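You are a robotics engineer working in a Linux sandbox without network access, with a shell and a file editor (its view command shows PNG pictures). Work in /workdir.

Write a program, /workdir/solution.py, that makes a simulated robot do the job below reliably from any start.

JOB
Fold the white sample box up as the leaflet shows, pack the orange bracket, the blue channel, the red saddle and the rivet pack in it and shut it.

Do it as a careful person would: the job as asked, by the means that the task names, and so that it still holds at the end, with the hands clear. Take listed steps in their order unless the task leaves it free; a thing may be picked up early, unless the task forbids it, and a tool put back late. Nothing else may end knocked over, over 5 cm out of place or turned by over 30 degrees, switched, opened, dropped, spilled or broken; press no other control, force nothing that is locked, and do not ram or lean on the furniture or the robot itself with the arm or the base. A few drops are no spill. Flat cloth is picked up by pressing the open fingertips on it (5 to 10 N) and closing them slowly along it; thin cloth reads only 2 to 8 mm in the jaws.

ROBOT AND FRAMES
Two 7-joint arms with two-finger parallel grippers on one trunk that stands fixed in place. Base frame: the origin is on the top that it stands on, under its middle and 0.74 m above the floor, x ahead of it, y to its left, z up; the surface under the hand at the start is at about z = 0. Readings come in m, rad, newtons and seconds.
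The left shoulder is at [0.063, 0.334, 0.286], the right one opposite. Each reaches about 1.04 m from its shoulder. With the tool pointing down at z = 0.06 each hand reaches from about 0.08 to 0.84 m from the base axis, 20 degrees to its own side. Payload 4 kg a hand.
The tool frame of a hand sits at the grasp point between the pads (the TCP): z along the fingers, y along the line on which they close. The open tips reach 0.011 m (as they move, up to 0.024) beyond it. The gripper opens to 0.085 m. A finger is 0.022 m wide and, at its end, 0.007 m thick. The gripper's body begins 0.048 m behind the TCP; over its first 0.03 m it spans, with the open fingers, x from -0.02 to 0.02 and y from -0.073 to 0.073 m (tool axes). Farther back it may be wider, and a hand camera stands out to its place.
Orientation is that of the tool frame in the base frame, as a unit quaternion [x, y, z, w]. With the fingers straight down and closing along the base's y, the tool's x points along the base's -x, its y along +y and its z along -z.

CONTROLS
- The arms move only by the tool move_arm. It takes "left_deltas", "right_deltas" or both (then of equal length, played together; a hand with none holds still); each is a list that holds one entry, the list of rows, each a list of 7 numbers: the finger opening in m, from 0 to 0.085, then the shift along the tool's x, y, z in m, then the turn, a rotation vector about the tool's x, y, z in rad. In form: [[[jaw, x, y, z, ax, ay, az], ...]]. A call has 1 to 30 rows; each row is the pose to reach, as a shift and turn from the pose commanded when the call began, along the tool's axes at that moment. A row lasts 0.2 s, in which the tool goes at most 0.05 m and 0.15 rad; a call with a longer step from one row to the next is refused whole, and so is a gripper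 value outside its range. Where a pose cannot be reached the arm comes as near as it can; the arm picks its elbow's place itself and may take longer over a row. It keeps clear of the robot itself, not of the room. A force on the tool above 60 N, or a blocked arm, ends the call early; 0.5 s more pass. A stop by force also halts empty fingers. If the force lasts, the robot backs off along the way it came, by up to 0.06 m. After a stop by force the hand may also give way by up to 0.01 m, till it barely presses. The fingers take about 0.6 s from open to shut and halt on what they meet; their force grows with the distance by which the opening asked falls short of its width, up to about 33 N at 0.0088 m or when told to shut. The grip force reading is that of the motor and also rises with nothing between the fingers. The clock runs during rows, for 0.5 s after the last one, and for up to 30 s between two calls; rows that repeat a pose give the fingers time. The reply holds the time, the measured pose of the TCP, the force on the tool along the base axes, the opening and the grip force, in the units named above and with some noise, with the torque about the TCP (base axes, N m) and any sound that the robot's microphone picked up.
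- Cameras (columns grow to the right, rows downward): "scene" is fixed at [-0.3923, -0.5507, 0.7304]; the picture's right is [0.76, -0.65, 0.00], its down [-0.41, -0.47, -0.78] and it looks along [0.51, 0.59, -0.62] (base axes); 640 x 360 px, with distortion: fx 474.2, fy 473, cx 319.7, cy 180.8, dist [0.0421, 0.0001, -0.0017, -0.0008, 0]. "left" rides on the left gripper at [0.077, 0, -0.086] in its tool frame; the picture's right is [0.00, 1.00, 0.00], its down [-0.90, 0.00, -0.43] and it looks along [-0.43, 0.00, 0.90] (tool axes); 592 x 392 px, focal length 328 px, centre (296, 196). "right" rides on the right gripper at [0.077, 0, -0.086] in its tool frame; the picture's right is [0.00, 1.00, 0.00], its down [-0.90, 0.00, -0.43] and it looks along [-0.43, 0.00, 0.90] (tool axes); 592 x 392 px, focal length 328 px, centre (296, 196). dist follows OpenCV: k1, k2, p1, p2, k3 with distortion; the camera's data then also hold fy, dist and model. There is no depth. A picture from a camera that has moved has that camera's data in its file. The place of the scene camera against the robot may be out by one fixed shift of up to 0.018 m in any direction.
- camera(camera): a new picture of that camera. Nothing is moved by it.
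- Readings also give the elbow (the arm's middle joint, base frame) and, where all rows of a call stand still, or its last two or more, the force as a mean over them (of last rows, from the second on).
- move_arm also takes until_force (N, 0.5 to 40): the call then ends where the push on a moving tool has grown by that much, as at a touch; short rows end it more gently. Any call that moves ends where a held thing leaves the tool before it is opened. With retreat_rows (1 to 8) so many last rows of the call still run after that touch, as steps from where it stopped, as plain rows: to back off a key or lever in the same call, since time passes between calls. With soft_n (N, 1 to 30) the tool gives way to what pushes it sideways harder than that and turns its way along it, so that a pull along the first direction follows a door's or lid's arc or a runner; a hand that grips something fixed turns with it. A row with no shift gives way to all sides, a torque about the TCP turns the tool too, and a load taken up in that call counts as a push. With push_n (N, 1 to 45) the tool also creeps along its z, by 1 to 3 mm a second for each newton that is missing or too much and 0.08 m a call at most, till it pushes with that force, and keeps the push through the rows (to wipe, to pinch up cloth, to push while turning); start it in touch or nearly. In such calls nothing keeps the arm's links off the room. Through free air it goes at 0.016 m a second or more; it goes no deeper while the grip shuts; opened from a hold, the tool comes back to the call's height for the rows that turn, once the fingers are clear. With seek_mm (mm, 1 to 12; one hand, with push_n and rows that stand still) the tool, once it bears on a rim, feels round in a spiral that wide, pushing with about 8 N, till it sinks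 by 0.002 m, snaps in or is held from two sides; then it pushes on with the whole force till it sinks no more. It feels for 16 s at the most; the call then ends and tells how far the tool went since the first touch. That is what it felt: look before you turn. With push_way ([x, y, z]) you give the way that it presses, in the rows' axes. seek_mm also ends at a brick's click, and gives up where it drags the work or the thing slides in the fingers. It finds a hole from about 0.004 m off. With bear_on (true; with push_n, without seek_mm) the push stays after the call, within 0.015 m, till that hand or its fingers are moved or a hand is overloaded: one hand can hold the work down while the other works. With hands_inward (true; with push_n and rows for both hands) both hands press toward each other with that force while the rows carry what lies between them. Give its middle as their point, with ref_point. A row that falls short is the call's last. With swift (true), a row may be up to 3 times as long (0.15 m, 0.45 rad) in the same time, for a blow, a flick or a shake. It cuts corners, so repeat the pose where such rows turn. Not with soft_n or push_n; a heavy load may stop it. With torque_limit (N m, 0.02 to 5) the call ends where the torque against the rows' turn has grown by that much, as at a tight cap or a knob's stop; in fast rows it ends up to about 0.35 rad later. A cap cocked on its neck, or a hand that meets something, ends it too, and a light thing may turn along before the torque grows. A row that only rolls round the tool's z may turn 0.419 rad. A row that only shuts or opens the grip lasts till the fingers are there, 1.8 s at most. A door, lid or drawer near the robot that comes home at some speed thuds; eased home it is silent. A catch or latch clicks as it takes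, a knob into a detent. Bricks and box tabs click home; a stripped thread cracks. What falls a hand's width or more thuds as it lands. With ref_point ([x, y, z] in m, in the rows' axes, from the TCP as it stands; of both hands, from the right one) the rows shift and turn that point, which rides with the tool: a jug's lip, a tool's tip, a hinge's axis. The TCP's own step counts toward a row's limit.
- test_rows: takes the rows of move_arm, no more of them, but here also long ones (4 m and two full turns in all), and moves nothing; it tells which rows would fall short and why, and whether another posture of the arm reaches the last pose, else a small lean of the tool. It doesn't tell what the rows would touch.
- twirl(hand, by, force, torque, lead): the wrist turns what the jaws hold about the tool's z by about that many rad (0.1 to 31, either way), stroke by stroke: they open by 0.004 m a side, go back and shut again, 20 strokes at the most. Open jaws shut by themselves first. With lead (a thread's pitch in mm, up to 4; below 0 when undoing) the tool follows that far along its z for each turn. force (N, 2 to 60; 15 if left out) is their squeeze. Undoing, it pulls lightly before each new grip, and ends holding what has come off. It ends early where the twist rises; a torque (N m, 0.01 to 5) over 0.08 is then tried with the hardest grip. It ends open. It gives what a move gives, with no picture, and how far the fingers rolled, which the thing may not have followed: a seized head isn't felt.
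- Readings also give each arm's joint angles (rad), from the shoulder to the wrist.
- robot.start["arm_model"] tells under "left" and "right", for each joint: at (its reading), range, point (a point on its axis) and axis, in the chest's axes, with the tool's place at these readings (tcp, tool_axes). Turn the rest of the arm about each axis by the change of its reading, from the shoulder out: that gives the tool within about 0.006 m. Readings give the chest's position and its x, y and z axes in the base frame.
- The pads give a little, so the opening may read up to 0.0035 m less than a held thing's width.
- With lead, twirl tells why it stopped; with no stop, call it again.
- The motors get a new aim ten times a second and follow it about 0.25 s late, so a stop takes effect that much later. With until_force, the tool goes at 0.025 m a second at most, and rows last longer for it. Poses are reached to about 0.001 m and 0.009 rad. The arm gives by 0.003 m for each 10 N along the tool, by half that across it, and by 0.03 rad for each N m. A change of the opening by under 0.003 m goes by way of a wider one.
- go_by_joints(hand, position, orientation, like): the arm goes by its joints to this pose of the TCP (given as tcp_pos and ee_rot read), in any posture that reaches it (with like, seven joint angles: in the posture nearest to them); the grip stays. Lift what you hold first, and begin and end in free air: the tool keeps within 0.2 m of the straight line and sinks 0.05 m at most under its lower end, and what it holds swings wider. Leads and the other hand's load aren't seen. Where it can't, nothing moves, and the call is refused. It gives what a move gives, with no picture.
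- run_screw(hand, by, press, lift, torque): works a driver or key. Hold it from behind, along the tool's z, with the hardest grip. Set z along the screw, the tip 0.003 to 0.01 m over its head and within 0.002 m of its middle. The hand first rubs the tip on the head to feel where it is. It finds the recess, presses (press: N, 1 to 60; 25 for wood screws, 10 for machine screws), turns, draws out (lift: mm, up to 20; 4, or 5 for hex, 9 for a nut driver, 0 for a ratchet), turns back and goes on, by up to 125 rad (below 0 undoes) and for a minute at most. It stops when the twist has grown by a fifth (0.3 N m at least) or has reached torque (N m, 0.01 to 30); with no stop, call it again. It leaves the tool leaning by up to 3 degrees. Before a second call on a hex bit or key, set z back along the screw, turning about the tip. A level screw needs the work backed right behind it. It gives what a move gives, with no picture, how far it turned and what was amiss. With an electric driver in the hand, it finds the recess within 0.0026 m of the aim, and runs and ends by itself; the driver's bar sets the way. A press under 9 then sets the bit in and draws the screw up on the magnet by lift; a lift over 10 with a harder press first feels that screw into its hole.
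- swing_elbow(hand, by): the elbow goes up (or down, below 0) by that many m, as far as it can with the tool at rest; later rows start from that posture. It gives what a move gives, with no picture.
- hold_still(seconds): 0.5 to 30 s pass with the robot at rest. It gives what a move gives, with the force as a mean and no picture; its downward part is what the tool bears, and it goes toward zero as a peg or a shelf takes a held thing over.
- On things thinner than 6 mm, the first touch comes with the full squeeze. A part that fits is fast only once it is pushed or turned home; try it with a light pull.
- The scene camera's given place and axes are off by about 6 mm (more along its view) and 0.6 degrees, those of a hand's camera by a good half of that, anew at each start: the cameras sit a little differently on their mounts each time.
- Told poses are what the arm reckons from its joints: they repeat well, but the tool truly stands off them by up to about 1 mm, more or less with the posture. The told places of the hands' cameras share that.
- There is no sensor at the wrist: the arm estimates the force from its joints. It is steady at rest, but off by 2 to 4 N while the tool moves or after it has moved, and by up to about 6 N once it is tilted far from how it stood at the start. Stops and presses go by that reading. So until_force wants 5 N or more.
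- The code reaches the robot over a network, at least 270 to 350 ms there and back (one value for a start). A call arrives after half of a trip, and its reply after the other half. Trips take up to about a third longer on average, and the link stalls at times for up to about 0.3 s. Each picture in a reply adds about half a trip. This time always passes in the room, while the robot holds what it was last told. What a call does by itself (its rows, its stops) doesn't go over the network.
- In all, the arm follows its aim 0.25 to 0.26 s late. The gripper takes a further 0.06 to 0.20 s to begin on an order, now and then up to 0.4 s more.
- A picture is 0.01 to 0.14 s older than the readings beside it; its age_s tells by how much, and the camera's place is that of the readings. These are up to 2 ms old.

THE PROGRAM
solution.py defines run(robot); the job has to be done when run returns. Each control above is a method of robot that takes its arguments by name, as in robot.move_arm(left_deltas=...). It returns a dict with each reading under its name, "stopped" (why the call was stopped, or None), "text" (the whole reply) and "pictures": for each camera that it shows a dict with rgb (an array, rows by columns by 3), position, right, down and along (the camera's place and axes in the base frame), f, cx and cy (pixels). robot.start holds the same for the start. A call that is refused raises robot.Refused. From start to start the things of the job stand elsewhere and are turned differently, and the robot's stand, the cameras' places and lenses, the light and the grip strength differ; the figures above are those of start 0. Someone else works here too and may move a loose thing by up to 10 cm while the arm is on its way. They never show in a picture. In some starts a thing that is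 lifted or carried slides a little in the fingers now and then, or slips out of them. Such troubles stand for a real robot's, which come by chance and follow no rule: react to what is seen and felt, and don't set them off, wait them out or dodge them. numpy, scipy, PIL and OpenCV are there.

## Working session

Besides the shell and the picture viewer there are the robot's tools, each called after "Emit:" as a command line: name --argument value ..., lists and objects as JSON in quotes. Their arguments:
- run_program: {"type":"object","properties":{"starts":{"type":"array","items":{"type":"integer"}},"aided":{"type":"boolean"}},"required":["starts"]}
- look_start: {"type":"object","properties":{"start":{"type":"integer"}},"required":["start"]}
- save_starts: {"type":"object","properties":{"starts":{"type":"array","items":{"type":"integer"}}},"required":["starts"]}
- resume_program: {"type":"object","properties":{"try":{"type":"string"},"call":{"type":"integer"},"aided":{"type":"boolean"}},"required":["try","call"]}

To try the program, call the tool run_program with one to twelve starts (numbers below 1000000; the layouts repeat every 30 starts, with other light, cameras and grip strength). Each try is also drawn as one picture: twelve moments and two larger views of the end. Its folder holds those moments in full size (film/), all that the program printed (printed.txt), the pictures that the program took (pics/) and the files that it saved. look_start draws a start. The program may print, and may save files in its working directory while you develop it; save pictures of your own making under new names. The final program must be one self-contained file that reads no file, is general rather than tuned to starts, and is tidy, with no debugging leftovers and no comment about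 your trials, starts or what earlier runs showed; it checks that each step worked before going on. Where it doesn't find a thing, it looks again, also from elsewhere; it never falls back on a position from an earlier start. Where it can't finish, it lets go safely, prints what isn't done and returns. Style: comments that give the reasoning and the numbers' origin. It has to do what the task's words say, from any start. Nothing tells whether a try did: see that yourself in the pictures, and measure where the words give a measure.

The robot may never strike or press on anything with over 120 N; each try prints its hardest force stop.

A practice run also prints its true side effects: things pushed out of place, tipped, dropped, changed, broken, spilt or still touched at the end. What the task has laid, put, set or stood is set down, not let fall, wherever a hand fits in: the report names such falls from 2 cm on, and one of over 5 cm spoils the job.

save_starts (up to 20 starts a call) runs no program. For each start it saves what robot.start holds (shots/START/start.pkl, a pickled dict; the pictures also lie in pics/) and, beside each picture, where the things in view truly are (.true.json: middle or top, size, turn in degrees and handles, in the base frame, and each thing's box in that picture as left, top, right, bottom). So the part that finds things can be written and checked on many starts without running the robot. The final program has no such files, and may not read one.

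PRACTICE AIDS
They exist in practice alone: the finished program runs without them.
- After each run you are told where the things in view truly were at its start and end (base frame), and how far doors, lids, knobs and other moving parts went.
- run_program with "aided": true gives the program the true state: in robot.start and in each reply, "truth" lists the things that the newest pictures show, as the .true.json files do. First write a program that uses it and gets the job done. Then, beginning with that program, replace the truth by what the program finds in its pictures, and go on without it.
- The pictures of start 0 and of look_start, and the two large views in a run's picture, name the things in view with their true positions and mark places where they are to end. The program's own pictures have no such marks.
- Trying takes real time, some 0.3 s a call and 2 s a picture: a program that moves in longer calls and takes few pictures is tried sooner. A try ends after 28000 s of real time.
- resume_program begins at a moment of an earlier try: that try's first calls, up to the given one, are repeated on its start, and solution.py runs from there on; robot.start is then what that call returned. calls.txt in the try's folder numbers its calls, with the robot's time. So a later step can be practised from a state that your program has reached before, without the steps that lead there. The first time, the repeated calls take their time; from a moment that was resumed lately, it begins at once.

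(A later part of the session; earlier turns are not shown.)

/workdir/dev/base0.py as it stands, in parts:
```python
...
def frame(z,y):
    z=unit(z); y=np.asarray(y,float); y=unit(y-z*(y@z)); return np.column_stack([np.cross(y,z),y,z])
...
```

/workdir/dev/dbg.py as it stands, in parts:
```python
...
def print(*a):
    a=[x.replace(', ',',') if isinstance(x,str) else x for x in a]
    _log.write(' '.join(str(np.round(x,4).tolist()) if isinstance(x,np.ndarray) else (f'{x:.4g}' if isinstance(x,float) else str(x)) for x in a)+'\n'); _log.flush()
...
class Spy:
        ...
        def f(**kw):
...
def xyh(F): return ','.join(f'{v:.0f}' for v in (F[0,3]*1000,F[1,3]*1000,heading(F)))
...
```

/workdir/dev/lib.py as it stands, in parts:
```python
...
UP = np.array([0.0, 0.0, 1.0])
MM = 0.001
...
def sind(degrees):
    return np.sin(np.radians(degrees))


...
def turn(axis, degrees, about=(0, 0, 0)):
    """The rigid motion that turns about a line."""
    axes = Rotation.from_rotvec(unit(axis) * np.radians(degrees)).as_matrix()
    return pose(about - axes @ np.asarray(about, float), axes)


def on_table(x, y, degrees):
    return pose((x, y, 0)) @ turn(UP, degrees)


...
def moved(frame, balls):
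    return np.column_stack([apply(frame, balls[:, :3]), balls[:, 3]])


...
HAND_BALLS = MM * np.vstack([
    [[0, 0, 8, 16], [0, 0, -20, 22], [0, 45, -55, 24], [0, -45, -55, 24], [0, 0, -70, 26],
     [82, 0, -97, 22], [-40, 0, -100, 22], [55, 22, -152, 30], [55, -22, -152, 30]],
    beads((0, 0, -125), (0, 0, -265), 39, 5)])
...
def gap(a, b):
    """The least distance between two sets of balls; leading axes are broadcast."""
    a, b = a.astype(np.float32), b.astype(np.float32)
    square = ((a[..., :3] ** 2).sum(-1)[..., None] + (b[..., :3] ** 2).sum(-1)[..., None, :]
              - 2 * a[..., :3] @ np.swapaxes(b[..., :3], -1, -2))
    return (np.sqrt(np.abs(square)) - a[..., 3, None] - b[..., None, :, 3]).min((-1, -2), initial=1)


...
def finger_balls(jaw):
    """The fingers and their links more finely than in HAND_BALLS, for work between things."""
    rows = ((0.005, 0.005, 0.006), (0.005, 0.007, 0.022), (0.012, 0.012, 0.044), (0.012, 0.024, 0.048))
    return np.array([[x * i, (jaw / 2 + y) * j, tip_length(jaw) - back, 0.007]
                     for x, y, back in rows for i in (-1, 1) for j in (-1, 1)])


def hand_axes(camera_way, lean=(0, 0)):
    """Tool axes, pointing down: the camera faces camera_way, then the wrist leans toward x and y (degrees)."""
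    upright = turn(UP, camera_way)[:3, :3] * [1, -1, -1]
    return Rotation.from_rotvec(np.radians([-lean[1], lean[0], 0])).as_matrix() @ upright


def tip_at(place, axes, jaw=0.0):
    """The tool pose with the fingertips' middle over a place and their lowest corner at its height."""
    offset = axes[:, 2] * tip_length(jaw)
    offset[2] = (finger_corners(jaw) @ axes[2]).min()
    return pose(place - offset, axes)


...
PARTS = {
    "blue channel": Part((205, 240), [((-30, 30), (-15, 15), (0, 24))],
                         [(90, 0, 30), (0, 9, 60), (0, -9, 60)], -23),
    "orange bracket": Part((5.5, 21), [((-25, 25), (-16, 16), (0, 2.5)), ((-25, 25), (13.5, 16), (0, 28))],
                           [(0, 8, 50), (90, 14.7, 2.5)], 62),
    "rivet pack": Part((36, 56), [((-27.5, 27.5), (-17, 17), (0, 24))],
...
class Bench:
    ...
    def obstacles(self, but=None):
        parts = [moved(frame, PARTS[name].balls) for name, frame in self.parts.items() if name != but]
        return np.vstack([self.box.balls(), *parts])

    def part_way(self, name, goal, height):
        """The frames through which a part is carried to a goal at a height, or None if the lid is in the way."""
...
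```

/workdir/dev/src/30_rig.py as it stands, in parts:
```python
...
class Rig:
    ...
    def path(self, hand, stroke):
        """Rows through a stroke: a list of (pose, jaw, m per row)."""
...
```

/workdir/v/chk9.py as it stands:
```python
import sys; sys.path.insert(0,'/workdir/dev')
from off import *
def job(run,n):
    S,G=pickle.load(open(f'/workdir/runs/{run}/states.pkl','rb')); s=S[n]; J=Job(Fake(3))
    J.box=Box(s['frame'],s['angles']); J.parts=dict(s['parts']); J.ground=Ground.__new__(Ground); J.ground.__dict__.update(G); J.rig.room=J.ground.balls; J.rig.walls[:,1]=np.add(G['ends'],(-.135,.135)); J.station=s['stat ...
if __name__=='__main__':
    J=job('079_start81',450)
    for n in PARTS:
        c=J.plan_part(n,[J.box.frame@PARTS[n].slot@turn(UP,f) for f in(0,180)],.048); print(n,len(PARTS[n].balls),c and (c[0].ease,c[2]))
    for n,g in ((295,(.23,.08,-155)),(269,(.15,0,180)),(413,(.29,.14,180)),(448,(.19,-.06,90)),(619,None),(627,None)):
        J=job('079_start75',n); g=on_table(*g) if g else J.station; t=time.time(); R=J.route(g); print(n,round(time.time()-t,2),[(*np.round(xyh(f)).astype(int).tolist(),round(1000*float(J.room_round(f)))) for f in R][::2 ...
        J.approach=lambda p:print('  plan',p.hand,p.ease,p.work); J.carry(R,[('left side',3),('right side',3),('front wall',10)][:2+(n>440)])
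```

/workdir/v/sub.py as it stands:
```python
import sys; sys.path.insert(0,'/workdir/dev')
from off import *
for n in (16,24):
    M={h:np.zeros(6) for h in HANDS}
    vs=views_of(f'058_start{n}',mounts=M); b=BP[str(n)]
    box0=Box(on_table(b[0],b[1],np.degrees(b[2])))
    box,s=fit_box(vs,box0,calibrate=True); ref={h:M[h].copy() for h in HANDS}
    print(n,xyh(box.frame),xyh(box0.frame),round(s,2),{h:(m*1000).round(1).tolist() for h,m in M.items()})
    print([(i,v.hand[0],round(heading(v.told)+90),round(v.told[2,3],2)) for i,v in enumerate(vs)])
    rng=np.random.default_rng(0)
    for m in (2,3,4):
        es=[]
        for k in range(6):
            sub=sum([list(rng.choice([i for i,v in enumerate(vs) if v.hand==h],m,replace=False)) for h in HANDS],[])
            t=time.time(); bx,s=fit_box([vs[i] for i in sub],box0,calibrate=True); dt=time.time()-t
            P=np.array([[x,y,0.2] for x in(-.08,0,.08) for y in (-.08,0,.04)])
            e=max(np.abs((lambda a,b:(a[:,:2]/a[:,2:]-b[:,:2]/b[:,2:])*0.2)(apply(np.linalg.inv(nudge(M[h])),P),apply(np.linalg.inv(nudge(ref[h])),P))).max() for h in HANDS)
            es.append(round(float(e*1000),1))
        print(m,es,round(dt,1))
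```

```bash
cd /workdir; cat dev/src/10_head.py dev/src/20_arm.py dev/src/30_rig.py
```

```text
"""Folds the white sample box as its leaflet shows, packs the four parts and shuts it."""
import collections
import contextlib
import functools
import itertools

import cv2
import numpy as np
from scipy.ndimage import map_coordinates
from scipy.optimize import least_squares, nnls
from scipy.sparse.csgraph import dijkstra
from scipy.spatial.transform import Rotation

HANDS = ("left", "right")
SIDE = {"left": 1, "right": -1}
UP = np.array([0.0, 0.0, 1.0])
MM = 0.001


class Trouble(Exception):
    """A step did not go as planned; the text says what is amiss."""


def until(done, tries, failure):
    """Counts off tries for as long as a piece of work is not done."""
    for count in range(tries):
        if done():
            return
        yield count
    if not done():
        raise Trouble(failure)


# ---------------------------------------------------------------- geometry

def unit(v):
    v = np.asarray(v, float)
    return v / np.linalg.norm(v, axis=-1, keepdims=True)


def sind(degrees):
    return np.sin(np.radians(degrees))


def cosd(degrees):
    return np.cos(np.radians(degrees))


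def wrap(angle, period=360):
    """The angle nearest to zero that is the same but for whole periods."""
    return (angle + period / 2) % period - period / 2


def pose(place=(0, 0, 0), axes=np.eye(3)):
    out = np.eye(4)
    out[:3, :3], out[:3, 3] = axes, place
    return out


def turn(axis, degrees, about=(0, 0, 0)):
    """The rigid motion that turns about a line."""
    axes = Rotation.from_rotvec(unit(axis) * np.radians(degrees)).as_matrix()
    return pose(about - axes @ np.asarray(about, float), axes)


def on_table(x, y, degrees):
    return pose((x, y, 0)) @ turn(UP, degrees)


def heading(frame):
    return np.degrees(np.arctan2(frame[1, 0], frame[0, 0]))


def apply(frame, points):
    return np.asarray(points, float) @ frame[:3, :3].T + frame[:3, 3]


def moved(frame, balls):
    return np.column_stack([apply(frame, balls[:, :3]), balls[:, 3]])


def apart(a, b):
    """How much two frames on the table differ, in m; a turn counts as at 0.1 m from their origin."""
    return np.linalg.norm(a[:2, 3] - b[:2, 3]) + 0.1 * np.linalg.norm(a[:2, 0] - b[:2, 0])


def raised(frame, height):
    return pose(UP * height) @ frame


def between(a, b, step, step_rad):
    """Evenly spaced poses after a up to b, none farther apart than the given steps."""
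    spin = Rotation.from_matrix(a[:3, :3].T @ b[:3, :3]).as_rotvec()
    shift = b[:3, 3] - a[:3, 3]
    n = int(max(np.linalg.norm(shift) / step, np.linalg.norm(spin) / step_rad)) + 1
    return [pose(a[:3, 3] + shift * k / n, a[:3, :3] @ Rotation.from_rotvec(spin * k / n).as_matrix())
            for k in range(1, n + 1)]


# ---------------------------------------------------------------- the robot's body

OPEN = 0.085


def tip_length(jaw):
    """How far the fingertips reach beyond the TCP.

    They ride on parallel links of 57.5 mm, which gives the stated 0.011 m open and 0.024 m shut.
    """
    return np.sqrt(0.0575 ** 2 - (jaw / 2 - 0.0055) ** 2) - 0.033


def beads(a, b, radius, count):
    """A rod as a row of balls (x, y, z, radius)."""
    return np.column_stack([np.linspace(a, b, count), np.full(count, radius)])


# The hand, in the tool frame, and the camera mast between the arms, as
# balls; both are measured from side views.
HAND_BALLS = MM * np.vstack([
    [[0, 0, 8, 16], [0, 0, -20, 22], [0, 45, -55, 24], [0, -45, -55, 24], [0, 0, -70, 26],
     [82, 0, -97, 22], [-40, 0, -100, 22], [55, 22, -152, 30], [55, -22, -152, 30]],
    beads((0, 0, -125), (0, 0, -265), 39, 5)])
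MAST_BALLS = MM * np.vstack([
    [[5, 0, 30, 50], [52, 14, 108, 24], [52, -14, 108, 24]],
    beads((5, 0, 118), (-140, 0, 720), 22, 16), [[-120, 0, 840, 80]]])


def gap(a, b):
    """The least distance between two sets of balls; leading axes are broadcast."""
    a, b = a.astype(np.float32), b.astype(np.float32)
    square = ((a[..., :3] ** 2).sum(-1)[..., None] + (b[..., :3] ** 2).sum(-1)[..., None, :]
              - 2 * a[..., :3] @ np.swapaxes(b[..., :3], -1, -2))
    return (np.sqrt(np.abs(square)) - a[..., 3, None] - b[..., None, :, 3]).min((-1, -2), initial=1)


def finger_corners(jaw=0.0):
    """The corners of both fingers' ends in the tool frame: the pads and their thicker backing."""
    return np.array([[x, side * (jaw / 2 + y), tip_length(jaw) - back] for x in (-0.011, 0.011) for side in (-1, 1)
                     for y, back in ((0.0065, 0), (0.012, 0.006))])


def finger_balls(jaw):
    """The fingers and their links more finely than in HAND_BALLS, for work between things."""
    rows = ((0.005, 0.005, 0.006), (0.005, 0.007, 0.022), (0.012, 0.012, 0.044), (0.012, 0.024, 0.048))
    return np.array([[x * i, (jaw / 2 + y) * j, tip_length(jaw) - back, 0.007]
                     for x, y, back in rows for i in (-1, 1) for j in (-1, 1)])


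def hand_axes(camera_way, lean=(0, 0)):
    """Tool axes, pointing down: the camera faces camera_way, then the wrist leans toward x and y (degrees)."""
    upright = turn(UP, camera_way)[:3, :3] * [1, -1, -1]
    return Rotation.from_rotvec(np.radians([-lean[1], lean[0], 0])).as_matrix() @ upright


def tip_at(place, axes, jaw=0.0):
    """The tool pose with the fingertips' middle over a place and their lowest corner at its height."""
    offset = axes[:, 2] * tip_length(jaw)
    offset[2] = (finger_corners(jaw) @ axes[2]).min()
    return pose(place - offset, axes)


def hover(tool, height):
    """The tool drawn back along its fingers until their tips are at a height."""
    return tool @ pose(UP * max(0, height + 0.03 - tool[2, 3]) / tool[2, 2])


def viewpoint(target, axes, distance):
    """The tool pose whose camera has a target in the middle of what it sees above the gripper."""
    return pose(target - axes @ ([0.077, 0, -0.086] + distance * np.array([-sind(14), 0, cosd(14)])), axes)


class Arm:
    """One arm as shoulder, elbow and wrist. The links' side offsets of about 0.01 m are left out."""

    SWIVELS = np.array([-40, -20, 0, 20, 40])      # degrees of elbow swing from straight up
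    MOUNT = np.array([-1, -1, 1])                  # the hand sits on the last joint by half a turn

    def __init__(self, model, chest):
        points = np.array(model["point"]) + chest
        self.low, self.high = np.array(model["range"]).T
        self.low[[1, 5]] = 0       # a straight shoulder or wrist is singular, so count it as an end
        self.shoulder = np.array([*points[0, :2], points[1, 2]])
        self.upper = np.linalg.norm(points[3] - points[1])
        self.fore = np.linalg.norm(points[5] - points[3])
        self.hand = np.linalg.norm(np.array(model["tcp"]) + chest - points[5])
        # The joints are z-y-z-y-z-y-z; the rolling ones count the other way on the right arm.
        side = -np.sign(model["axis"][0][2])
        self.signs = np.array([-side, 1, side, 1, side, 1, side])
        self.foot = beads((*self.shoulder[:2], 0.04), self.shoulder, 0.052, 6)

    def postures(self, tools):
        """Joint angles for each swivel (first axis) and pose (second axis)."""
        swivels = np.radians(np.repeat(self.SWIVELS, len(tools)))[:, None]
        tools = np.tile(tools, (len(self.SWIVELS), 1, 1))
        line = tools[:, :3, 3] - self.hand * tools[:, :3, 2] - self.shoulder
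        bend = ((line ** 2).sum(1) - self.upper ** 2 - self.fore ** 2) / (2 * self.upper * self.fore)
        bend, line = np.arccos(np.clip(bend, -1, 1))[:, None], unit(line)
        hinge = Rotation.from_rotvec(line * swivels).apply(unit(np.cross(UP, line)))
        rise = np.arctan2(self.fore * np.sin(bend), self.upper + self.fore * np.cos(bend))
        upper = Rotation.from_rotvec(-hinge * rise).apply(line)
        shoulder = Rotation.from_matrix(np.stack([np.cross(hinge, upper), hinge, upper], 2))
        wrist = (shoulder * Rotation.from_euler("Y", bend)).inv() * Rotation.from_matrix(tools[:, :3, :3] * self.MOUNT)
        q = np.hstack([shoulder.as_euler("ZYZ"), bend, wrist.as_euler("ZYZ")]) * self.signs
        return q.reshape(len(self.SWIVELS), -1, 7)

    def leeway(self, q):
        """How far the joint nearest to one of its ends is from it, in rad.

        The elbow counts fourfold: its angle is fixed by the pose, so it does not wander.
        """
        return (np.minimum(q - self.low, self.high - q) * [1, 2, 1, 4, 1, 1, 1]).min(-1)

    def chain(self, q):
        """The elbows, the wrists and the tool axes of a list of postures."""
        angles = np.reshape(q, (-1, 7)) * self.signs
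        upper = Rotation.from_euler("ZYZ", angles[:, :3])
        fore = upper * Rotation.from_euler("Y", angles[:, 3:4])
        axes = (fore * Rotation.from_euler("ZYZ", angles[:, 4:])).as_matrix() * self.MOUNT
        elbow = self.shoulder + upper.apply(UP * self.upper)
        return elbow, elbow + fore.apply(UP * self.fore), axes

    def tool(self, q):
        _, (wrist,), (axes,) = self.chain(q)
        return pose(wrist + self.hand * axes[:, 2], axes)

    def balls(self, q):
        """The hand and the links as balls, for any array of postures."""
        elbow, wrist, axes = self.chain(q)
        hand = wrist[:, None] + (HAND_BALLS[:, :3] + UP * self.hand) @ axes.transpose(0, 2, 1)
        links = np.vstack([np.linspace(wrist, elbow, 6), np.linspace(elbow, self.shoulder, 7)[1:]])
        places = np.concatenate([hand, links.transpose(1, 0, 2)], 1)
        radii = np.broadcast_to(np.r_[HAND_BALLS[:, 3], np.full(12, 0.052)], places.shape[:2])
        return np.dstack([places, radii]).reshape(*np.shape(q)[:-1], -1, 4)


# ---------------------------------------------------------------- moving the hands

EASY, SLOW = 0.012, 0.003      # m per row of 0.2 s
LOW = 0.05                     # m; the parts and the tray's walls stay below this
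AMPLE = 0.03                   # m of room round an arm that needs no more thought

Plan = collections.namedtuple("Plan", "score ease hand work help goals")


def other(hand):
    return HANDS[1 - HANDS.index(hand)]


class Rig:
    """Moves the hands through poses given in the base frame."""

    def __init__(self, robot):
        self.robot = robot
        self.now = robot.start
        chest = np.array(robot.start["chest position"])
        self.arms = {h: Arm(robot.start["arm_model"][h], chest) for h in HANDS}
        self.aim = {h: self.tool(h) for h in HANDS}
        self.jaw = {h: float(np.clip(self.width(h), 0, OPEN)) for h in HANDS}
        self.room = np.array([[0.0, 0.0, -9.0, 0.0]])      # balls for what stands on the table
        self.walls = np.array([[-0.25, -0.9], [0.65, 0.9]])    # their x and y; in x as near as they ever are
        self.mounts = {h: np.zeros(6) for h in HANDS}      # how each camera sits off its told pose
        self.clicks = 0                                    # heard so far
        self.began, self.failed = [], []                   # (hand, pose) at the start of this work, and of failed work
        # Out of the way: before its own shoulder, or so high that the other arm passes under it.
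        self.rests = {h: [self.goal(h, (0.36, 0.2, 0.28), hand_axes(0)), self.goal(h, (0.4, 0.36, 0.24), hand_axes(0)),
                          self.goal(h, (0.47, 0.42, 0.45), hand_axes(0, (-8, 0)))] for h in HANDS}

    def tool(self, hand):
        return pose(self.now[hand + "_tcp_pos"], Rotation.from_quat(self.now[hand + "_ee_rot"]).as_matrix())

    def joints(self, hand):
        return np.array(self.now[hand + "_joint angles"])

    def force(self, hand):
        return np.array(self.now[hand + "_ft_force"])

    def width(self, hand):
        return self.now[hand + "_width"]

    @contextlib.contextmanager
    def attempt(self):
        """Cuts a stretch of work short at a trouble; the check that follows it decides how to go on."""
        try:
            yield
        except Trouble as why:
            print("Broke off a try:", why)
            self.failed += self.began

    def play(self, paths, **options):
        """Runs rows of (pose, jaw), a list for each moving hand; tells whether a touch ended them."""
        count = max(len(path) for path in paths.values())
        paths = {h: path + path[-1:] * (count - len(path)) for h, path in paths.items()}
        first = 0
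        while first < count:
            rows = {h: self.rows(h, path[first:first + 30]) for h, path in paths.items()}
            n = min(len(r) for r in rows.values())
            self.now = self.robot.move_arm(**{h + "_deltas": [r[:n]] for h, r in rows.items()}, **options)
            self.clicks += self.now["text"].count("click")
            first += n
            for h, path in paths.items():
                self.aim[h], self.jaw[h] = path[first - 1]
            short = "out of reach" in self.now["text"]
            if short or self.now["stopped"]:
                # The robot then counts its next rows from where the hand has got to.
                for h in paths:
                    self.aim[h] = self.tool(h)
                if short or "until_force" not in options:
                    raise Trouble(self.now["stopped"] or "a pose is out of reach")
                return True
        return False

    def rows(self, hand, path):
        """The first part of a path as rows, as far as a rotation vector tells its turn clearly."""
        rows = []
        for tool, jaw in path:
            step = np.linalg.inv(self.aim[hand]) @ tool
            spin = Rotation.from_matrix(step[:3, :3]).as_rotvec()
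            if np.linalg.norm(spin) > 2.9:
                break
            rows.append([float(jaw), *step[:3, 3].tolist(), *spin.tolist()])
        return rows

    def path(self, hand, stroke):
        """Rows through a stroke: a list of (pose, jaw, m per row)."""
        rows, last, last_jaw = [], self.aim[hand], self.jaw[hand]
        for tool, jaw, pace in stroke:
            leg = between(last, tool, pace, min(0.14, pace * 15))
            rows += zip(leg, np.linspace(last_jaw, jaw, len(leg) + 1)[1:])
            last, last_jaw = tool, jaw
        return rows

    def move(self, hand, stroke, **options):
        return self.play({hand: self.path(hand, stroke)}, **options)

    def grip(self, hand, jaw):
        self.play({hand: [(self.aim[hand], jaw)] * 3})

    def leave(self, hands, height):
        """Lets go and draws hands back along their fingers, one after the other."""
        for hand in hands:
            if abs(self.width(hand) - self.jaw[hand]) > 0.001:      # something keeps the fingers from their place
                self.grip(hand, min(max(self.width(hand), self.jaw[hand]) + 0.016, OPEN))
            self.move(hand, [(hover(self.aim[hand], height), self.jaw[hand], 2 * EASY)])

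    def press(self, hand, touch, give):
        """Presses the shut fingertips straight down until the arm gives way by so much: 0.3 to 0.4 mm a newton.

        Beyond 12 mm the robot takes a hand for blocked as soon as the other one comes near.
        """
        self.move(hand, [(hover(touch, touch[2, 3] - 0.022), 0, 2 * EASY), (raised(touch, -give), 0, SLOW)])
        self.move(hand, [(pose(self.tool(hand)[:3, 3] - give * UP, touch[:3, :3]), 0, SLOW)])

    def clearance(self, hand, balls):
        """The room between an arm and the mast, the arms' feet, what stands around and the walls."""
        # The robot itself keeps 5 mm off the other arm's foot and 18 mm off its shoulder.
        foot = self.arms[other(hand)].foot + np.outer((5, 5, 5, 7, 12, 18), (0, 0, 0, MM))
        fixed = np.vstack([MAST_BALLS, foot, self.room])
        walls = np.minimum(balls[..., :2] - self.walls[0], self.walls[1] - balls[..., :2]) - balls[..., 3:]
        return np.min([gap(balls, fixed), gap(balls[..., :len(HAND_BALLS), :], self.arms[hand].foot), walls.min((-1, -2))], 0)

    def at_work(self, hand):
        return self.aim[hand][2, 3] < LOW

    def rate(self, hand, runs):
        """Rates equally long runs of poses: for each its ease, its postures and the arm's balls in them.

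        Ease is 0 at the very limit and 1 with 0.4 rad to the joints' ends and 30 mm of room. It is
        halved for a run that has failed, so that another one gets its turn.
        """
        arm, runs = self.arms[hand], np.asarray(runs)
        q = arm.postures(runs.reshape(-1, 4, 4)).reshape(-1, *runs.shape[:2], 7)
        ease = np.minimum(arm.leeway(q).min(2) / 0.4, 1)
        ease[np.abs(np.diff(q, axis=2)).max((2, 3), initial=0) > 3] = -1      # a joint would pass its end
        best = (ease - np.abs(arm.SWIVELS)[:, None] / 500).argmax(0), np.arange(len(runs))
        ease, balls = ease[best], arm.balls(q[best])
        for k in np.flatnonzero(ease > 0):
            ease[k] = min(ease[k], self.clearance(hand, balls[k]).min() / AMPLE)
        for failed_hand, tool in self.failed:
            ease[(np.abs(runs[:, 0] - tool).max((1, 2)) < 0.09) & (failed_hand == hand)] *= 0.5
        return ease, q[best], balls

    def goal(self, hand, place, axes):
        """A pose and its posture; the place is given for the left hand and mirrored for the right."""
        tool = tip_at(np.multiply(place, [1, SIDE[hand], 1]), axes)
        return tool, self.rate(hand, [[tool]])[1][0, 0]

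    def plan_one(self, runs, liking=0.0, hands=HANDS):
        """The best run and hand for it; the other hand makes room if it has to."""
        plans = []
        for hand in hands:
            ease, q, balls = self.rate(hand, runs)
            idle = other(hand)
            for cost, goal in enumerate([None] if self.at_work(idle) else [None, *self.rests[idle]]):
                room = gap(balls, self.arms[idle].balls(goal[1] if goal else self.joints(idle))).min(1)
                both = np.minimum(ease, room / AMPLE - 0.3)
                score = both + np.where(both > 0, liking, -9) - 0.03 * cost
                k = score.argmax()
                goals = {hand: (runs[k][0], q[k, 0]), **({idle: goal} if goal else {})}
                plans.append(Plan(score[k], both[k], hand, k, None, goals))
        return max(plans, key=lambda plan: plan.score)

    def plan_two(self, works, helps, liking):
        """The best pair of runs, one for each hand; liking has a row for each work and a column for each help.

        The helping hand leaves its first pose first and comes to its last pose last.
        """
        plans, steps = [], np.arange(len(works[0]))
        for hand in HANDS:
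            (ease, q, balls), (ease2, q2, balls2) = self.rate(hand, works), self.rate(other(hand), helps)
            rows, columns = (np.argsort(-e - np.where(e > 0, liking.max(axis), -9), kind="stable")[:120]
                             for e, axis in ((ease, 1), (ease2, 0)))
            balls2 = balls2[columns][:, [0, 1, *steps[1:-1], -2, -1]]
            for i in rows:
                room = gap(balls[i, [0, *steps, -1]], balls2).min(1)
                both = np.minimum(np.minimum(ease[i], ease2[columns]), room / AMPLE)
                uncrossed = (works[i][1, 1, 3] - helps[columns, 1, 1, 3]) * self.arms[hand].shoulder[1]
                score = both + np.where(both > 0, liking[i, columns] + np.minimum(6 * uncrossed, 0), -9)
                j = columns[score.argmax()]
                goals = {hand: (works[i][0], q[i, 0]), other(hand): (helps[j][0], q2[j, 0])}
                plans.append(Plan(score.max(), both[score.argmax()], hand, i, j, goals))
        return max(plans, key=lambda plan: plan.score)

    def way_costs(self, hand, stops, card):
        """What it costs a hand to go from each of its stops to each, for each stop of the other hand.

        A move costs more the farther the joints turn, and much more with less than 25 mm of room.
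        """
        q, beside = (np.array([posture for _, posture in stops[h]]) for h in (hand, other(hand)))
        still, costs = self.arms[other(hand)].balls(beside)[:, None], np.zeros((len(q), len(q), len(beside)))
        for i, j in itertools.combinations(range(len(q)), 2):
            balls = self.arms[hand].balls(np.linspace(q[i], q[j], 24))
            room = min(self.clearance(hand, balls).min(), gap(balls, card).min(),
                       (balls[..., 2] - balls[..., 3]).min() - LOW, 0.025)
            room = np.minimum(room, gap(balls, still).min(1))
            costs[i, j] = costs[j, i] = 1 + np.abs(q[i] - q[j]).max() + ((0.025 - room) / 0.005) ** 2
        return costs

    def detours(self, hand, ends):
        """Stops above the ends of a way and out to the hand's own side of them, in much the same postures."""
        arm = self.arms[hand]
        for (tool, like), shift in itertools.product(ends, ((0, 0, 0.18), (0.05, 0.2 * SIDE[hand], 0.12))):
            tool = pose(shift) @ tool
            q = arm.postures(tool[None])[:, 0]
            q = q[arm.leeway(q) > 0.1]
            if len(q):
                yield tool, q[np.abs(q - like).max(1).argmin()]

    def cheapest_way(self, stops, hands, card):
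        """The cost and the moves (hand, pose, posture) that take these hands from their first stop to their second."""
        left, right = (self.way_costs(hand, stops, card) for hand in HANDS)
        n, m = len(left), len(right)
        graph = np.einsum("ijk,kl->ikjl", left, np.eye(m)) + np.einsum("kli,ij->ikjl", right, np.eye(n))
        at, end, moves = 0, m * ("left" in hands) + ("right" in hands), []
        costs, onward = dijkstra(graph.reshape(n * m, n * m), indices=end, return_predecessors=True)
        while at != end:
            moves += [(hand, *stops[hand][new])
                      for hand, old, new in zip(HANDS, divmod(at, m), divmod(onward[at], m)) if new != old]
            at = onward[at]
        return costs[0], moves

    def travel(self, goals, card):
        """Takes empty hands, shut, to their (pose, posture), clear of each other and of the card's balls."""
        if any(self.jaw.values()):
            self.play({h: [(self.aim[h], 0)] * 2 for h in HANDS})
        self.began, stops = [(hand, tool) for hand, (tool, _) in goals.items()], {}
        for hand in HANDS:
            here = self.aim[hand], self.joints(hand)
            ends = [here, goals.get(hand, here)]
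            stops[hand] = ends if self.at_work(hand) else [*ends, *self.rests[hand], *self.detours(hand, ends)]
        for move in self.cheapest_way(stops, goals, card)[1]:
            self.jump(*move)

    def jump(self, hand, tool, like, splits=2):
        """Goes by the joints to a pose in free air; that also makes the aim exactly known."""
        try:
            self.now = self.robot.go_by_joints(hand=hand, position=tool[:3, 3].tolist(), like=like.tolist(),
                                               orientation=Rotation.from_matrix(tool[:3, :3]).as_quat().tolist())
        except self.robot.Refused as why:
            if not splits:
                raise Trouble(f"the {hand} arm finds no way: {why}") from None
            # A long way bulges more than the robot allows; its halves bulge a quarter as much.
            midway = (self.joints(hand) + like) / 2
            self.jump(hand, self.arms[hand].tool(midway), midway, splits - 1)
            self.jump(hand, tool, like, splits - 1)
        self.aim[hand] = self.tool(hand) if self.now["stopped"] else tool
        if self.now["stopped"]:
            raise Trouble(self.now["stopped"])

    def look(self, hand):
        """A picture from a hand's camera."""
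        body = [MAST_BALLS, self.arms[hand].balls(self.joints(hand))[len(HAND_BALLS):],
                self.arms[other(hand)].balls(self.joints(other(hand)))] + [arm.foot for arm in self.arms.values()]
        picture = self.robot.camera(camera=hand)["pictures"][hand]
        return View(hand, picture, self.mounts, self.tool(hand), self.width(hand), np.vstack(body))
```

```bash
cd /workdir; cat > v/chk10.py <<'E'
import sys; sys.path.insert(0,'/workdir/v')
from chk9 import *
J=job('079_start81',450)
print(xyh(J.box.frame), {n:np.round(xyh(f)) for n,f in J.parts.items()})
for name in ('orange bracket','rivet pack'):
    around=J.obstacles(name)
    goals=[J.box.frame@PARTS[name].slot@turn(UP,f) for f in(0,180)]
    print(name,[gap(moved(g,PARTS[name].balls),around) for g in goals],[J.part_way(name,g,.048) is not None for g in goals])
    for grip, flip, lean in itertools.product(PARTS[name].grips, (90,), (-30,-10,0,10,30)):
        direction, middle, width = grip
        grasp = on_table(0, middle * MM, direction + flip) @ tip_at(np.array([-0.009 * sind(lean), 0, 0.006]), hand_axes(0, (lean, 0)), width * MM)
        hand = np.vstack([finger_balls((width + 9) * MM), HAND_BALLS[4:]])
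        print(grip,lean,[round(1000*float(gap(moved(f@grasp,hand),around)),1) for f in [J.parts[name],*goals]])
E
python3 v/chk10.py; ls runs/079_start81 runs/079_start81/film | head -40
```

```text
[232.1, 0.3, 0.1] {'blue channel': array([235., -22.,  -1.]), 'orange bracket': array([ 236., -281., -130.]), 'rivet pack': array([ 212., -283.,  -43.]), 'red saddle': array([210., 374., -46.])}
orange bracket [np.float32(0.015690101), np.float32(0.018101536)] [True, True]
(0, 8, 50) -30 [-6.3, 1.4, 2.3]
(0, 8, 50) -10 [-6.4, 6.5, 7.4]
(0, 8, 50) 0 [-6.7, 7.0, 7.8]
(0, 8, 50) 10 [-6.4, 3.9, 7.8]
(0, 8, 50) 30 [-6.7, -1.2, 1.9]
(90, 14.7, 2.5) -30 [-7.6, -2.5, 12.0]
(90, 14.7, 2.5) -10 [-9.1, -1.2, 15.1]
(90, 14.7, 2.5) 0 [-9.5, -1.9, 15.8]
(90, 14.7, 2.5) 10 [-8.5, -1.1, 15.7]
(90, 14.7, 2.5) 30 [-9.7, -2.4, -17.1]
rivet pack [np.float32(0.008959645), np.float32(0.008959645)] [True, True]
(0, 0, 55) -30 [-2.6, 1.4, 1.8]
(0, 0, 55) -10 [-2.4, 7.5, 7.7]
(0, 0, 55) 0 [-1.7, 7.7, 7.7]
(0, 0, 55) 10 [-3.0, 7.7, 7.5]
(0, 0, 55) 30 [-2.5, 1.8, 1.4]
(90, 0, 34) -30 [6.7, -6.2, -6.6]
(90, 0, 34) -10 [5.9, -6.0, -5.8]
(90, 0, 34) 0 [5.2, -6.5, -6.5]
(90, 0, 34) 10 [6.2, -5.8, -6.0]
(90, 0, 34) 30 [6.8, -6.6, -17.0]
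runs/079_start81:
calls.pkl
calls.txt
film
film.png
log.txt
log2.txt
pics
pics.pkl
printed.txt
solution.py
states.pkl

runs/079_start81/film:
00_0s.png
01_69s.png
02_107s.png
03_155s.png
04_221s.png
05_311s.png
06_443s.png
07_608s.png
08_850s.png
09_1001s.png
10_1175s.png
11_1336s.png
```

```bash
cd /workdir; cat dev/build.sh dev/t_full.py dev/t.py dev/sub.py; dev/build.sh; python3 dev/lint.py
```

```text
#!/bin/bash
cd /workdir; cat dev/src/*.py > dev/lib.py
if [ -n "$1" ]; then cat dev/lib.py dev/dbg.py "$@" > solution.py; else cp dev/lib.py solution.py; fi
python3 -m py_compile solution.py
def steps(B):
    return [('SURVEY',B.make_room),('SIDES',B.raise_sides),('EARS',B.turn_ears_in),('FRONT',B.raise_front_wall),('ROLL',B.roll_front_wall),
     ('BACK',B.raise_back_wall),('WINGS',B.turn_wings_and_flap_in),('PACK',B.pack),('SHUT',B.shut_lid)]
def go(robot,a='SURVEY',b='SHUT',skip=(),pre=None):
    B=Job(robot)
    if a!='SURVEY': restore(B)
    watch(B,robot); S=steps(B); N=[s[0] for s in S]
    if pre: pre(B)
    for n,f in S[N.index(a):N.index(b)+1]:
        if n not in skip:
            print(n)
            if not B.see_through(f): print('FAILED'); return B
    print('END')
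    if b=='SHUT': B.let_go()
    return B
def test(robot): go(robot)
def test(robot):
    def pre(B):
        t=B.tuck_lid_in; m=[0]
        def t2():
            m[0]+=1
            if m[0]>1: raise KeyError
            t()
        B.tuck_lid_in=t2
        s=B.stroke
        def s2(h,c,st):
            if len(st)==6 and c is BACK_CREASE:
                for k in range(1,6): s(h,c,st[k:k+1]); B.probe(k)
            else: s(h,c,st)
        B.stroke=s2
    go(robot,'SHUT',pre=pre)
import glob
def sub(f,a,b):
    f=f if '/' in f else glob.glob(f'/workdir/dev/src/{f}*')[0]
    s=open(f).read(); assert s.count(a)==1,(f,a,s.count(a)); open(f,'w').write(s.replace(a,b))
def swap(f,a,b,new):
    "replace from a up to (not including) b"
    f=f if '/' in f else glob.glob(f'/workdir/dev/src/{f}*')[0]
    s=open(f).read(); i=s.index(a); j=s.index(b,i+1); open(f,'w').write(s[:i]+new+s[j:])
module {'SWIVELS', 'MOUNT'}
undefined set()
360 126 return np.min([gap(balls, fixed), gap(balls[..., :len(HAND_BALLS), :], self.arms[hand].foot), walls.min((-1, -2))], 0)
614 126 np.tile(self.places[n][:3, 2], (len(cut), 1)), cut) for n in names for points, outward, cut in [OUTLINES[n]]]
774 129 return Rims(*(a[valid] for a in (index, face, pixels, across, np.hypot(*along.T), bright(face, normals) | (face_shown < 0))))
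921 122 yield view, place, (ends * COMPASS).sum(1) + 0.7, sample(view.clear, ends[:, None] + 3 * COMPASS).min(1) > 0.9
1018 121 return face(radius * cosd(angle) + HALF * sind(angle), 0, HALF + radius * sind(angle) - HALF * cosd(angle), axes)
1070 123 (x, z), spot = [[WALL, ROLL_TOP, INNER], [WALL, ROLL_TOP, 15]] @ np.transpose([cosd(slopes), sind(slopes)]) + (0, HALF)
1078 128 path = [(*(spot + (14, 25)), 0), (*(spot + (13, 4)), 0), *((radius * cosd(a) + 11, radius * sind(a), 0) for a in turns),
1280 122 starts = [self.box.folded({"base": 0}), *search_box(views, self.box.folded(foldings[len(foldings) // 2]))]
1375 126 spots = sorted((spot for spot in MAP[::8, ::8][free[::8, ::8]] if np.linalg.norm(others - spot, axis=1).min() > 0.08),
1403 121 return self.box.angles["inner wall"] > 60 and (np.abs(corners[:, :2] - (0.003, 0)) - slack < (0.04, 0.085)).all()
1550 123 self.clear_way(self.route(station) + [station @ turn(UP, degrees, MIDDLE[:3, 3]) for degrees in range(0, 360, 15)])
1702 130 pinches = [[middle(x, 60 * side, 15, a, jaw) for x, jaw in [(-1, 46), (-3, 32), (-5, 20), (-4, 12)] + [(-3.5, 7)] * 4]
1709 122 self.stroke(helper, FRONT_CREASE, [(hover(pinches[plan.work][0][0], 0.06), 0.046, EASY), *pinches[plan.work]])
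1737 122 works = [[tip(*p, hand_axes(way), EASY) for p in [points[0] + 12 * UP, *points]] for way in (0, 180, 90, -90)]
1790 124 for lid in range(0, 97, 6) for flap in ((90,) if back + lid > 155 else (0, 50))], from_above=True)
1802 123 path = BEND if slope < 155 else [(-134, 48), (-120, 48), BEND[-1]]      # the flap may be on the front wall already
```

```bash
cd /workdir; cat dev/src/40_box.py dev/src/45_sight.py
```

```text
# ---------------------------------------------------------------- the box
# The blank is given lying flat, in mm: origin on the table under the base's middle, u toward the
# lid, v to the left. The figures are measured from close pictures of the flat blank.

CARD = 3.0              # thickness; the creases bend about its middle
HALF = CARD / 2
WALL = 39.0             # height of the walls, from crease to crease or edge
EAR_AT = 55.7           # the ears' creases, from the middle of a side
ROLL_TOP, INNER = 7.0, 36.5
LID, WING, FLAP = 108.5, 30.3, 31.0

SIDES = {1: "left side", -1: "right side"}
WINGS = {1: "left wing", -1: "right wing"}
TABS = {1: "left tab", -1: "right tab"}
EARS = {(1, 1): "left back ear", (1, -1): "left front ear", (-1, 1): "right back ear", (-1, -1): "right front ear"}


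class Panel:
    """A stiff piece of the card, joined to its parent by a crease."""

    def __init__(self, parent, crease, corners):
        self.parent = parent
        # The crease's frame: origin on the table, x outward over the panel, y along the crease.
        self.crease = on_table(crease[0] * MM, crease[1] * MM, crease[2])
        self.corners = cv2.convexHull(np.float32(corners))[:, 0].astype(float) * MM
        self.runs = np.roll(self.corners, -1, 0) - self.corners
        self.normals = unit(self.runs[:, ::-1] * [1, -1])
        spans = zip(self.corners.min(0), self.corners.max(0))
        grid = itertools.product(*(np.linspace(low, high, int((high - low) / 0.014) + 2) for low, high in spans))
        self.balls = np.array([[u, v, HALF * MM, CARD * MM] for u, v in grid])

    def fold(self, degrees):
        return turn(-self.crease[:3, 1], degrees, self.crease[:3, 3] + UP * HALF * MM)

    def covers(self, points):
        return (points[:, :2] @ self.normals.T <= (self.corners * self.normals).sum(1)).all(1)


def make_panels():
    def both(*corners):
        return [(u, v * side) for u, v in corners for side in (1, -1)]

    panels = {
        "base": Panel(None, (59, 0, 180), both((-59, 96.5), (59, 96.5))),
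        "front wall": Panel("base", (-59, 0, 180), both((-59, 97.5), (-98, 97.5))),
        "wall top": Panel("front wall", (-98, 0, 180), both((-98, 93.5), (-105, 93.5))),
        "inner wall": Panel("wall top", (-105, 0, 180), both((-105, 93.5), (-141.5, 90.5))),
        "back wall": Panel("base", (59, 0, 0), both((59, 96), (98, 96))),
        "lid": Panel("back wall", (98, 0, 0), both((98, 92.7), (206.5, 92.7))),
        "flap": Panel("lid", (206.5, 0, 0), both((206.5, 87.3), (237.4, 75.8)))}
    for s in (1, -1):
        panels[SIDES[s]] = Panel("base", (0, 96.5 * s, 90 * s),
                                 [(u, v * s) for u in (-EAR_AT, EAR_AT) for v in (96.5, 135.5)])
        panels[TABS[s]] = Panel("inner wall", (-141.5, 52 * s, 180),
                                [(u, v * s) for u, v in ((-141.5, 35), (-145, 36), (-145, 68), (-141.5, 69))])
        wing = [(104.6, 92.7), (107.7, 101), (118.5, 112.5), (138, 123), (189, 123), (200.2, 92.7)]
        panels[WINGS[s]] = Panel("lid", (163, 92.7 * s, 90 * s), np.multiply(wing, (1, s)))
    for (s, end), name in EARS.items():
        tip = 104.3 - 1.4 * end
        ear = [(EAR_AT, 99), (tip, 99), (tip, 123.3), (85.3 - end, 133.3), (EAR_AT, 133.3)]
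        panels[name] = Panel(SIDES[s], (EAR_AT * end, 116 * s, 90 - 90 * end), np.multiply(ear, (end, s)))
    return panels


PANELS = make_panels()


def on_blank(points):
    return np.any([panel.covers(points) for panel in PANELS.values()], 0)


def outline(name):
    """Points every 5 mm round a panel, the outward direction at each, and whether the card is cut there."""
    panel, points, outward = PANELS[name], [], []
    for corner, run, normal in zip(panel.corners, panel.runs, panel.normals):
        n = int(np.linalg.norm(run) / 0.005)
        points += [[*(corner + run * (k + 0.5) / n), HALF * MM] for k in range(n)]
        outward += [[*normal, 0]] * n
    points, outward = np.array(points), np.array(outward)
    return points, outward, ~on_blank(points + outward * MM)


OUTLINES = {name: outline(name) for name in PANELS}


class Box:
    """Where the box lies and how far each crease is folded (degrees; 0 is flat, 90 square).

    The angle of the base is its tilt about the back crease. Each arm misjudges its own place by
    about 1 mm, so the left one finds the box shifted by split and the right one by the opposite.
    """

    def __init__(self, frame, angles=None, split=np.zeros(3)):
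        self.frame, self.angles, self.split = frame, angles or dict.fromkeys(PANELS, 0.0), split

    def at(self, frame):
        return Box(frame, self.angles, self.split)

    def folded(self, angles):
        return Box(self.frame, {**self.angles, **angles}, self.split)

    def frame_for(self, hand):
        return pose(SIDE[hand] * self.split) @ self.frame

    def places(self):
        """For each panel, the motion from the flat blank to where it is now."""
        places = {}
        for name, panel in PANELS.items():
            place = places.get(panel.parent, self.frame)
            places[name] = place @ panel.fold(self.angles[name]) if self.angles[name] else place
        return places

    def edges(self, names=PANELS):
        """Points round panels, the outward directions there, the panels' inner normals, and which are cut."""
        sets = [(apply(self.places[n], points), outward @ self.places[n][:3, :3].T,
                 np.tile(self.places[n][:3, 2], (len(cut), 1)), cut) for n in names for points, outward, cut in [OUTLINES[n]]]
        return [np.concatenate(column) for column in zip(*sets)]

    def balls(self, above=0.006):
        """The card above a height, as small balls."""
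        balls = np.vstack([moved(self.places[name], panel.balls) for name, panel in PANELS.items()])
        return balls[balls[:, 2] > above]

    def sight(self, eye, points):
        """Tells for each point whether card lies in front of it, and whether card lies behind it."""
        front, behind = np.zeros((2, len(points)), bool)
        reach = np.linalg.norm(points - eye, axis=1)
        for name, place in self.places.items():
            start, ends = ((p - place[:3, 3]) @ place[:3, :3] for p in (eye, points))
            share = (HALF * MM - start[2]) / (ends[:, 2] - start[2] + 1e-9)
            hit = PANELS[name].covers(start + share[:, None] * (ends - start))
            front |= hit & ((share - 1) * reach < -HALF * MM)
            behind |= hit & ((share - 1) * reach >= -HALF * MM)
        return front, behind


# ---------------------------------------------------------------- seeing

CELL = 0.004                                # m; the table is mapped in such squares
MAP_FROM, MAP_SIZE = np.array([-0.3, -0.7]), (250, 350)
MAP = np.dstack([*(np.mgrid[:MAP_SIZE[0], :MAP_SIZE[1]] * CELL + MAP_FROM[:, None, None]), np.zeros(MAP_SIZE)])
BROWN = np.array([0.42, 0.326, 0.254])      # the table's shares of red, green and blue where the card is grey
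FAINT = 0.17                                # contrast; white on brown gives about 0.7, a crease's shadow 0.1


def cell_of(points):
    """The map's index of places, as a pair of arrays."""
    index = np.rint((np.asarray(points)[..., :2] - MAP_FROM) / CELL).astype(int)
    return tuple(np.moveaxis(np.clip(index, 0, np.subtract(MAP_SIZE, 1)), -1, 0))


def nudge(six):
    return pose(six[:3], Rotation.from_rotvec(six[3:]).as_matrix())


def hues(rgb):
    """A picture's hues in degrees, its saturations, and where it has the table's colour."""
    hue, colour, _ = cv2.split(cv2.cvtColor(cv2.GaussianBlur(rgb, (0, 0), 0.8), cv2.COLOR_RGB2HSV))
    return wrap(hue - 100) + 100, colour, (colour > 0.22) & (colour < 0.62) & (np.abs(hue - 26) < 14)


class View:
    """A hand camera's picture, with the robot itself masked out."""

    def __init__(self, hand, picture, mounts, tool, jaw, balls):
        self.hand, self.mounts = hand, mounts
        self.told = pose(picture["position"], np.transpose([picture[k] for k in ("right", "down", "along")]))
        self.focal, self.middle = picture["f"], np.array([picture["cx"], picture["cy"]]) - 0.5
        # Each camera has its own colour cast, warm on average; the table's known brown takes it out.
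        rgb = np.float32(picture["rgb"] / np.array([1.04, 1, 0.93]))
        browns = rgb[hues(rgb)[2]]
        if len(browns) > 5000:
            rgb *= BROWN / np.median(browns / np.maximum(browns.sum(1, keepdims=True), 1), 0)
        hue, self.colour, table = hues(rgb)
        self.hue, self.table = hue, np.float32(table)
        # Both the table and the card's cut edges are brown, so blue, and blue over red, set the
        # white faces off from them; the logarithm makes that contrast the same in light and shade.
        red, _, blue = cv2.split(cv2.GaussianBlur(rgb, (0, 0), 0.6))
        self.white = 0.7 * np.log((blue + 10) * (blue + 3) / (red + 3))
        self.clear = np.ones(hue.shape, np.float32)
        self.clear[290:] = 0        # the gripper's links fill the rows below
        for side in (1, -1):
            pad = itertools.product((-0.013, 0.0125), side * (jaw / 2 + np.array([-0.003, 0.016])),
                                    (-0.02, tip_length(jaw) + 0.001))
            cv2.fillConvexPoly(self.clear, cv2.convexHull(np.int32(self.pixels(apply(tool, list(pad))))), 0)
        rays = unit(np.dstack([*(np.mgrid[:hue.shape[0], :hue.shape[1]][::-1] - self.middle[:, None, None]),
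                               np.full(hue.shape, self.focal)])) @ self.told[:3, :3].T
        for ball in balls:
            line = ball[:3] - self.told[:3, 3]
            self.clear[rays @ line > np.sqrt(max(line @ line - (ball[3] + 0.008) ** 2, 0))] = 0

    @property
    def camera(self):
        return self.told @ nudge(self.mounts[self.hand])

    def pixels(self, points):
        camera = self.camera
        local = (points - camera[:3, 3]) @ camera[:3, :3]
        return self.middle + self.focal * local[..., :2] / np.maximum(local[..., 2:], 0.001)

    def place(self, pixel, height):
        """The point at a height that a pixel shows."""
        camera = self.camera
        ray = camera[:3, :3] @ [*(pixel - self.middle), self.focal]
        return camera[:3, 3] + ray * (height - camera[2, 3]) / ray[2]


def sample(image, pixels):
    return map_coordinates(image, np.moveaxis(pixels, -1, 0)[::-1], order=1)


def table_map(views, height=0.0):
    """The plane at a height, from above: 1 where table shows there, -1 where it does not, 0 unseen."""
    total, count = 0, 0
    for view in views:
        pixels = view.pixels(MAP + UP * height)
        seen = sample(view.clear, pixels)
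        total, count = total + seen * (2 * sample(view.table, pixels) - 1), count + seen
    return total / np.maximum(count, 1)


def search_box(views, box):
    """Rough places of the box, one for each half turn: table just outside its edges, none just inside."""
    *edges, cut = box.at(np.eye(4)).edges()
    points, outward, normals = (a[cut][::2] for a in edges)
    step = 0.007 * unit((outward - normals) * [1, 1, 0] + 1e-6)
    levels = np.rint(points[:, 2] / 0.02).astype(int)
    maps = {k: np.pad(table_map(views, k * 0.02), 70) for k in set(levels)}
    found = []
    for degrees in range(0, 360, 3):
        score = np.zeros(MAP_SIZE)
        for sign in (1, -1):
            shifts = np.rint(apply(turn(UP, degrees), points + sign * step) / CELL).astype(int) + 70
            for level, (i, j, _) in zip(levels, shifts):
                score += sign * maps[level][i:i + MAP_SIZE[0], j:j + MAP_SIZE[1]]
        found.append((score.max(), *(MAP_FROM + CELL * np.array(np.unravel_index(score.argmax(), MAP_SIZE))), degrees))
    best = max(found)
    rival = max(f for f in found if abs(wrap(f[3] - best[3])) > 90)
    return [box.at(on_table(*f[1:])) for f in (best, rival)]


Rims = collections.namedtuple("Rims", "index face pixels across length bright")


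def bright(face, normal):
    """An outer face that is not turned up gets its light from the table, and may look just as brown."""
    return (face > 0) | (normal[..., 2] > 0.4)


def rims(view, box, names=PANELS):
    """Where a view should show white card next to brown.

    A cut edge has a rim on each face. If the edge is turned toward the camera, the rim on the face
    in view counts, and the other one too where card lies behind it. If it is turned away, only
    the first one does, and like a crease only against the table. Gives the edge points' indices,
    their faces (1 inner, -1 outer) and, in the picture, their places, the directions from white
    to brown and the lengths of edge that they stand for.
    """
    box = box.at(box.frame_for(view.hand))
    points, outward, normals, cut = (np.concatenate([a, a]) for a in box.edges(names))
    index, face = np.arange(len(points)) % (len(points) // 2), np.repeat([1, -1], len(points) // 2)
    normals = normals * face[:, None]
    points = points + normals * HALF * MM
    eye = view.camera[:3, 3]
    toward = unit(eye - points)
    face_shown, edge_shown = (normals * toward).sum(1), (outward * toward).sum(1)
    brown = unit(outward * face_shown[:, None] - normals * edge_shown[:, None])
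    hidden, backed = box.sight(eye, points - brown * 2 * MM)
    covered, on_card = box.sight(eye, points + brown * 3 * MM)
    pixels = view.pixels(points)
    valid = np.where(cut & (edge_shown > 0.45), backed, (face_shown > 0.3) & ~on_card & ~covered)
    valid &= ~hidden & (sample(view.clear, pixels) > 0.99)
    along = view.pixels(points + np.cross(normals, outward) * 5 * MM) - pixels + 1e-9
    across = unit(along)[:, ::-1] * [1, -1]
    across *= np.sign(((view.pixels(points + brown * MM) - pixels) * across).sum(1))[:, None]
    return Rims(*(a[valid] for a in (index, face, pixels, across, np.hypot(*along.T), bright(face, normals) | (face_shown < 0))))


def contrast(view, rim, offsets):
    """The fall from white to brown at offsets across rims, averaged a little along them."""
    across = rim.across[:, None]
    places = rim.pixels[:, None] + offsets[:, None] * across
    places = places + np.array([-2, 0, 2])[:, None, None, None] * (across[..., ::-1] * [1, -1])
    clear = (sample(view.clear, places - across) * sample(view.clear, places + across)).min(0) > 0.99
    return (sample(view.white, places - across) - sample(view.white, places + across)).mean(0) * clear


def match_rims(view, box, reach, names):
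    """Like rims, but moved to the edges that the picture shows within reach of them."""
    rim, offsets = rims(view, box, names), np.arange(-reach, reach + 0.1, 0.25)
    falls = contrast(view, rim, offsets)
    off = offsets[(falls * (1 - 0.3 * np.abs(offsets) / reach)).argmax(1)]
    return Rims(*(a[falls.max(1) > FAINT] for a in rim._replace(pixels=rim.pixels + off[:, None] * rim.across)))


def rim_falls(views, box, names=PANELS):
    """The contrast at each rim that the views should show clearly, or do show, and its length in pixels."""
    falls, lengths, sure = np.hstack([(contrast(view, rim, np.linspace(-1.5, 1.5, 4)).max(1), rim.length, rim.bright)
                                      for view in views for rim in [rims(view, box, names)]])
    return np.array([falls, lengths])[:, (sure > 0) | (falls > FAINT)]


def fit_box(views, box, creases=(), calibrate=False, names=PANELS):
    """Fits the box's place and the given creases to the pictures, and the cameras' mounts if asked.

    Gives the box and the share of its rims that the pictures show where they should be.
    """
    def build(x):
        if calibrate:
            views[0].mounts.update(zip(HANDS, x[-12:].reshape(2, 6) * MM))
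        return Box(box.frame @ on_table(x[0] * MM, x[1] * MM, x[2]), box.angles, MM * np.append(x[3:5], 0)).folded(
            {name: box.angles[name] + change for name, change in zip(creases, x[5:])})

    def misses(x):
        trial = build(x)
        points, _, normals, _ = trial.edges(names)
        off = np.concatenate([
            ((view.pixels(points[i] + normals[i] * face[:, None] * HALF * MM + SIDE[view.hand] * trial.split)
              - pixels) * across).sum(1) for view, (i, face, pixels, across, *_) in zip(views, matches)])
        # A miss counts as no more than a third of the reach, so that a wrongly matched rim does not pull.
        return np.concatenate([off / np.hypot(1, 3 * off / reach), x / spread])

    # What the pictures leave open stays as it was: mm and degrees, then mm and mrad of the mounts.
    spread = np.array([20, 20, 10, 0.3, 0.3] + [4] * len(creases) + [8, 8, 8, 15, 15, 15] * 2 * calibrate)
    x = np.zeros(len(spread))
    for reach in (10, 5, 3):
        matches = [match_rims(view, build(x), reach, names) for view in views]
        x = least_squares(misses, x, max_nfev=12).x
    falls, _ = rim_falls(views, build(x), names)
    return build(x), (falls > FAINT).sum() / max(len(falls), 40)


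def support(views, box, names=PANELS):
    """How well the pictures bear a box out: by the rims of the named panels, and by what its card covers.

    A pixel of rim counts 1, or -1 where it is missing; ten pixels of table under the card also count -1.
    """
    falls, lengths = rim_falls(views, box, names)
    total = np.clip(falls / FAINT - 1, -1, 1) @ lengths
    for view in views:
        shown = np.zeros((2, *view.clear.shape), np.uint8)      # shaded and bright faces
        for name, place in box.places.items():
            corners = apply(place, np.insert(PANELS[name].corners, 2, HALF * MM, 1))
            face = np.sign((view.told[:3, 3] - corners[0]) @ place[:3, 2])
            cv2.fillConvexPoly(shown[int(bright(face, face * place[:3, 2]))], np.int32(view.pixels(corners)), 1)
        total += np.sum(view.clear * np.where(view.table, -0.1 * (shown[1] > shown[0]), 0.03 * shown.max(0)))
    return total


def fit_folding(views, box, foldings):
    """Fits a box whose creases are near one of the foldings (sets of angles); gives what fit_box gives."""
    moving = []
    for name, panel in PANELS.items():
        if name in foldings[0] or panel.parent in moving:
            moving.append(name)
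    if "base" not in moving:
        box, share = fit_box(views, box, names=[name for name in PANELS if name not in moving])
    if not moving:
        return box, share
    trials = sorted(map(box.folded, foldings), key=lambda trial: -support(views, trial, moving))
    creases = [name for name in foldings[0] if name != "wall top"]      # too narrow for its angle to show
    return max((fit_box(views, trial, creases) for trial in trials[:2 + len(trials) // 100]),
               key=lambda fit: support(views, fit[0]))
```

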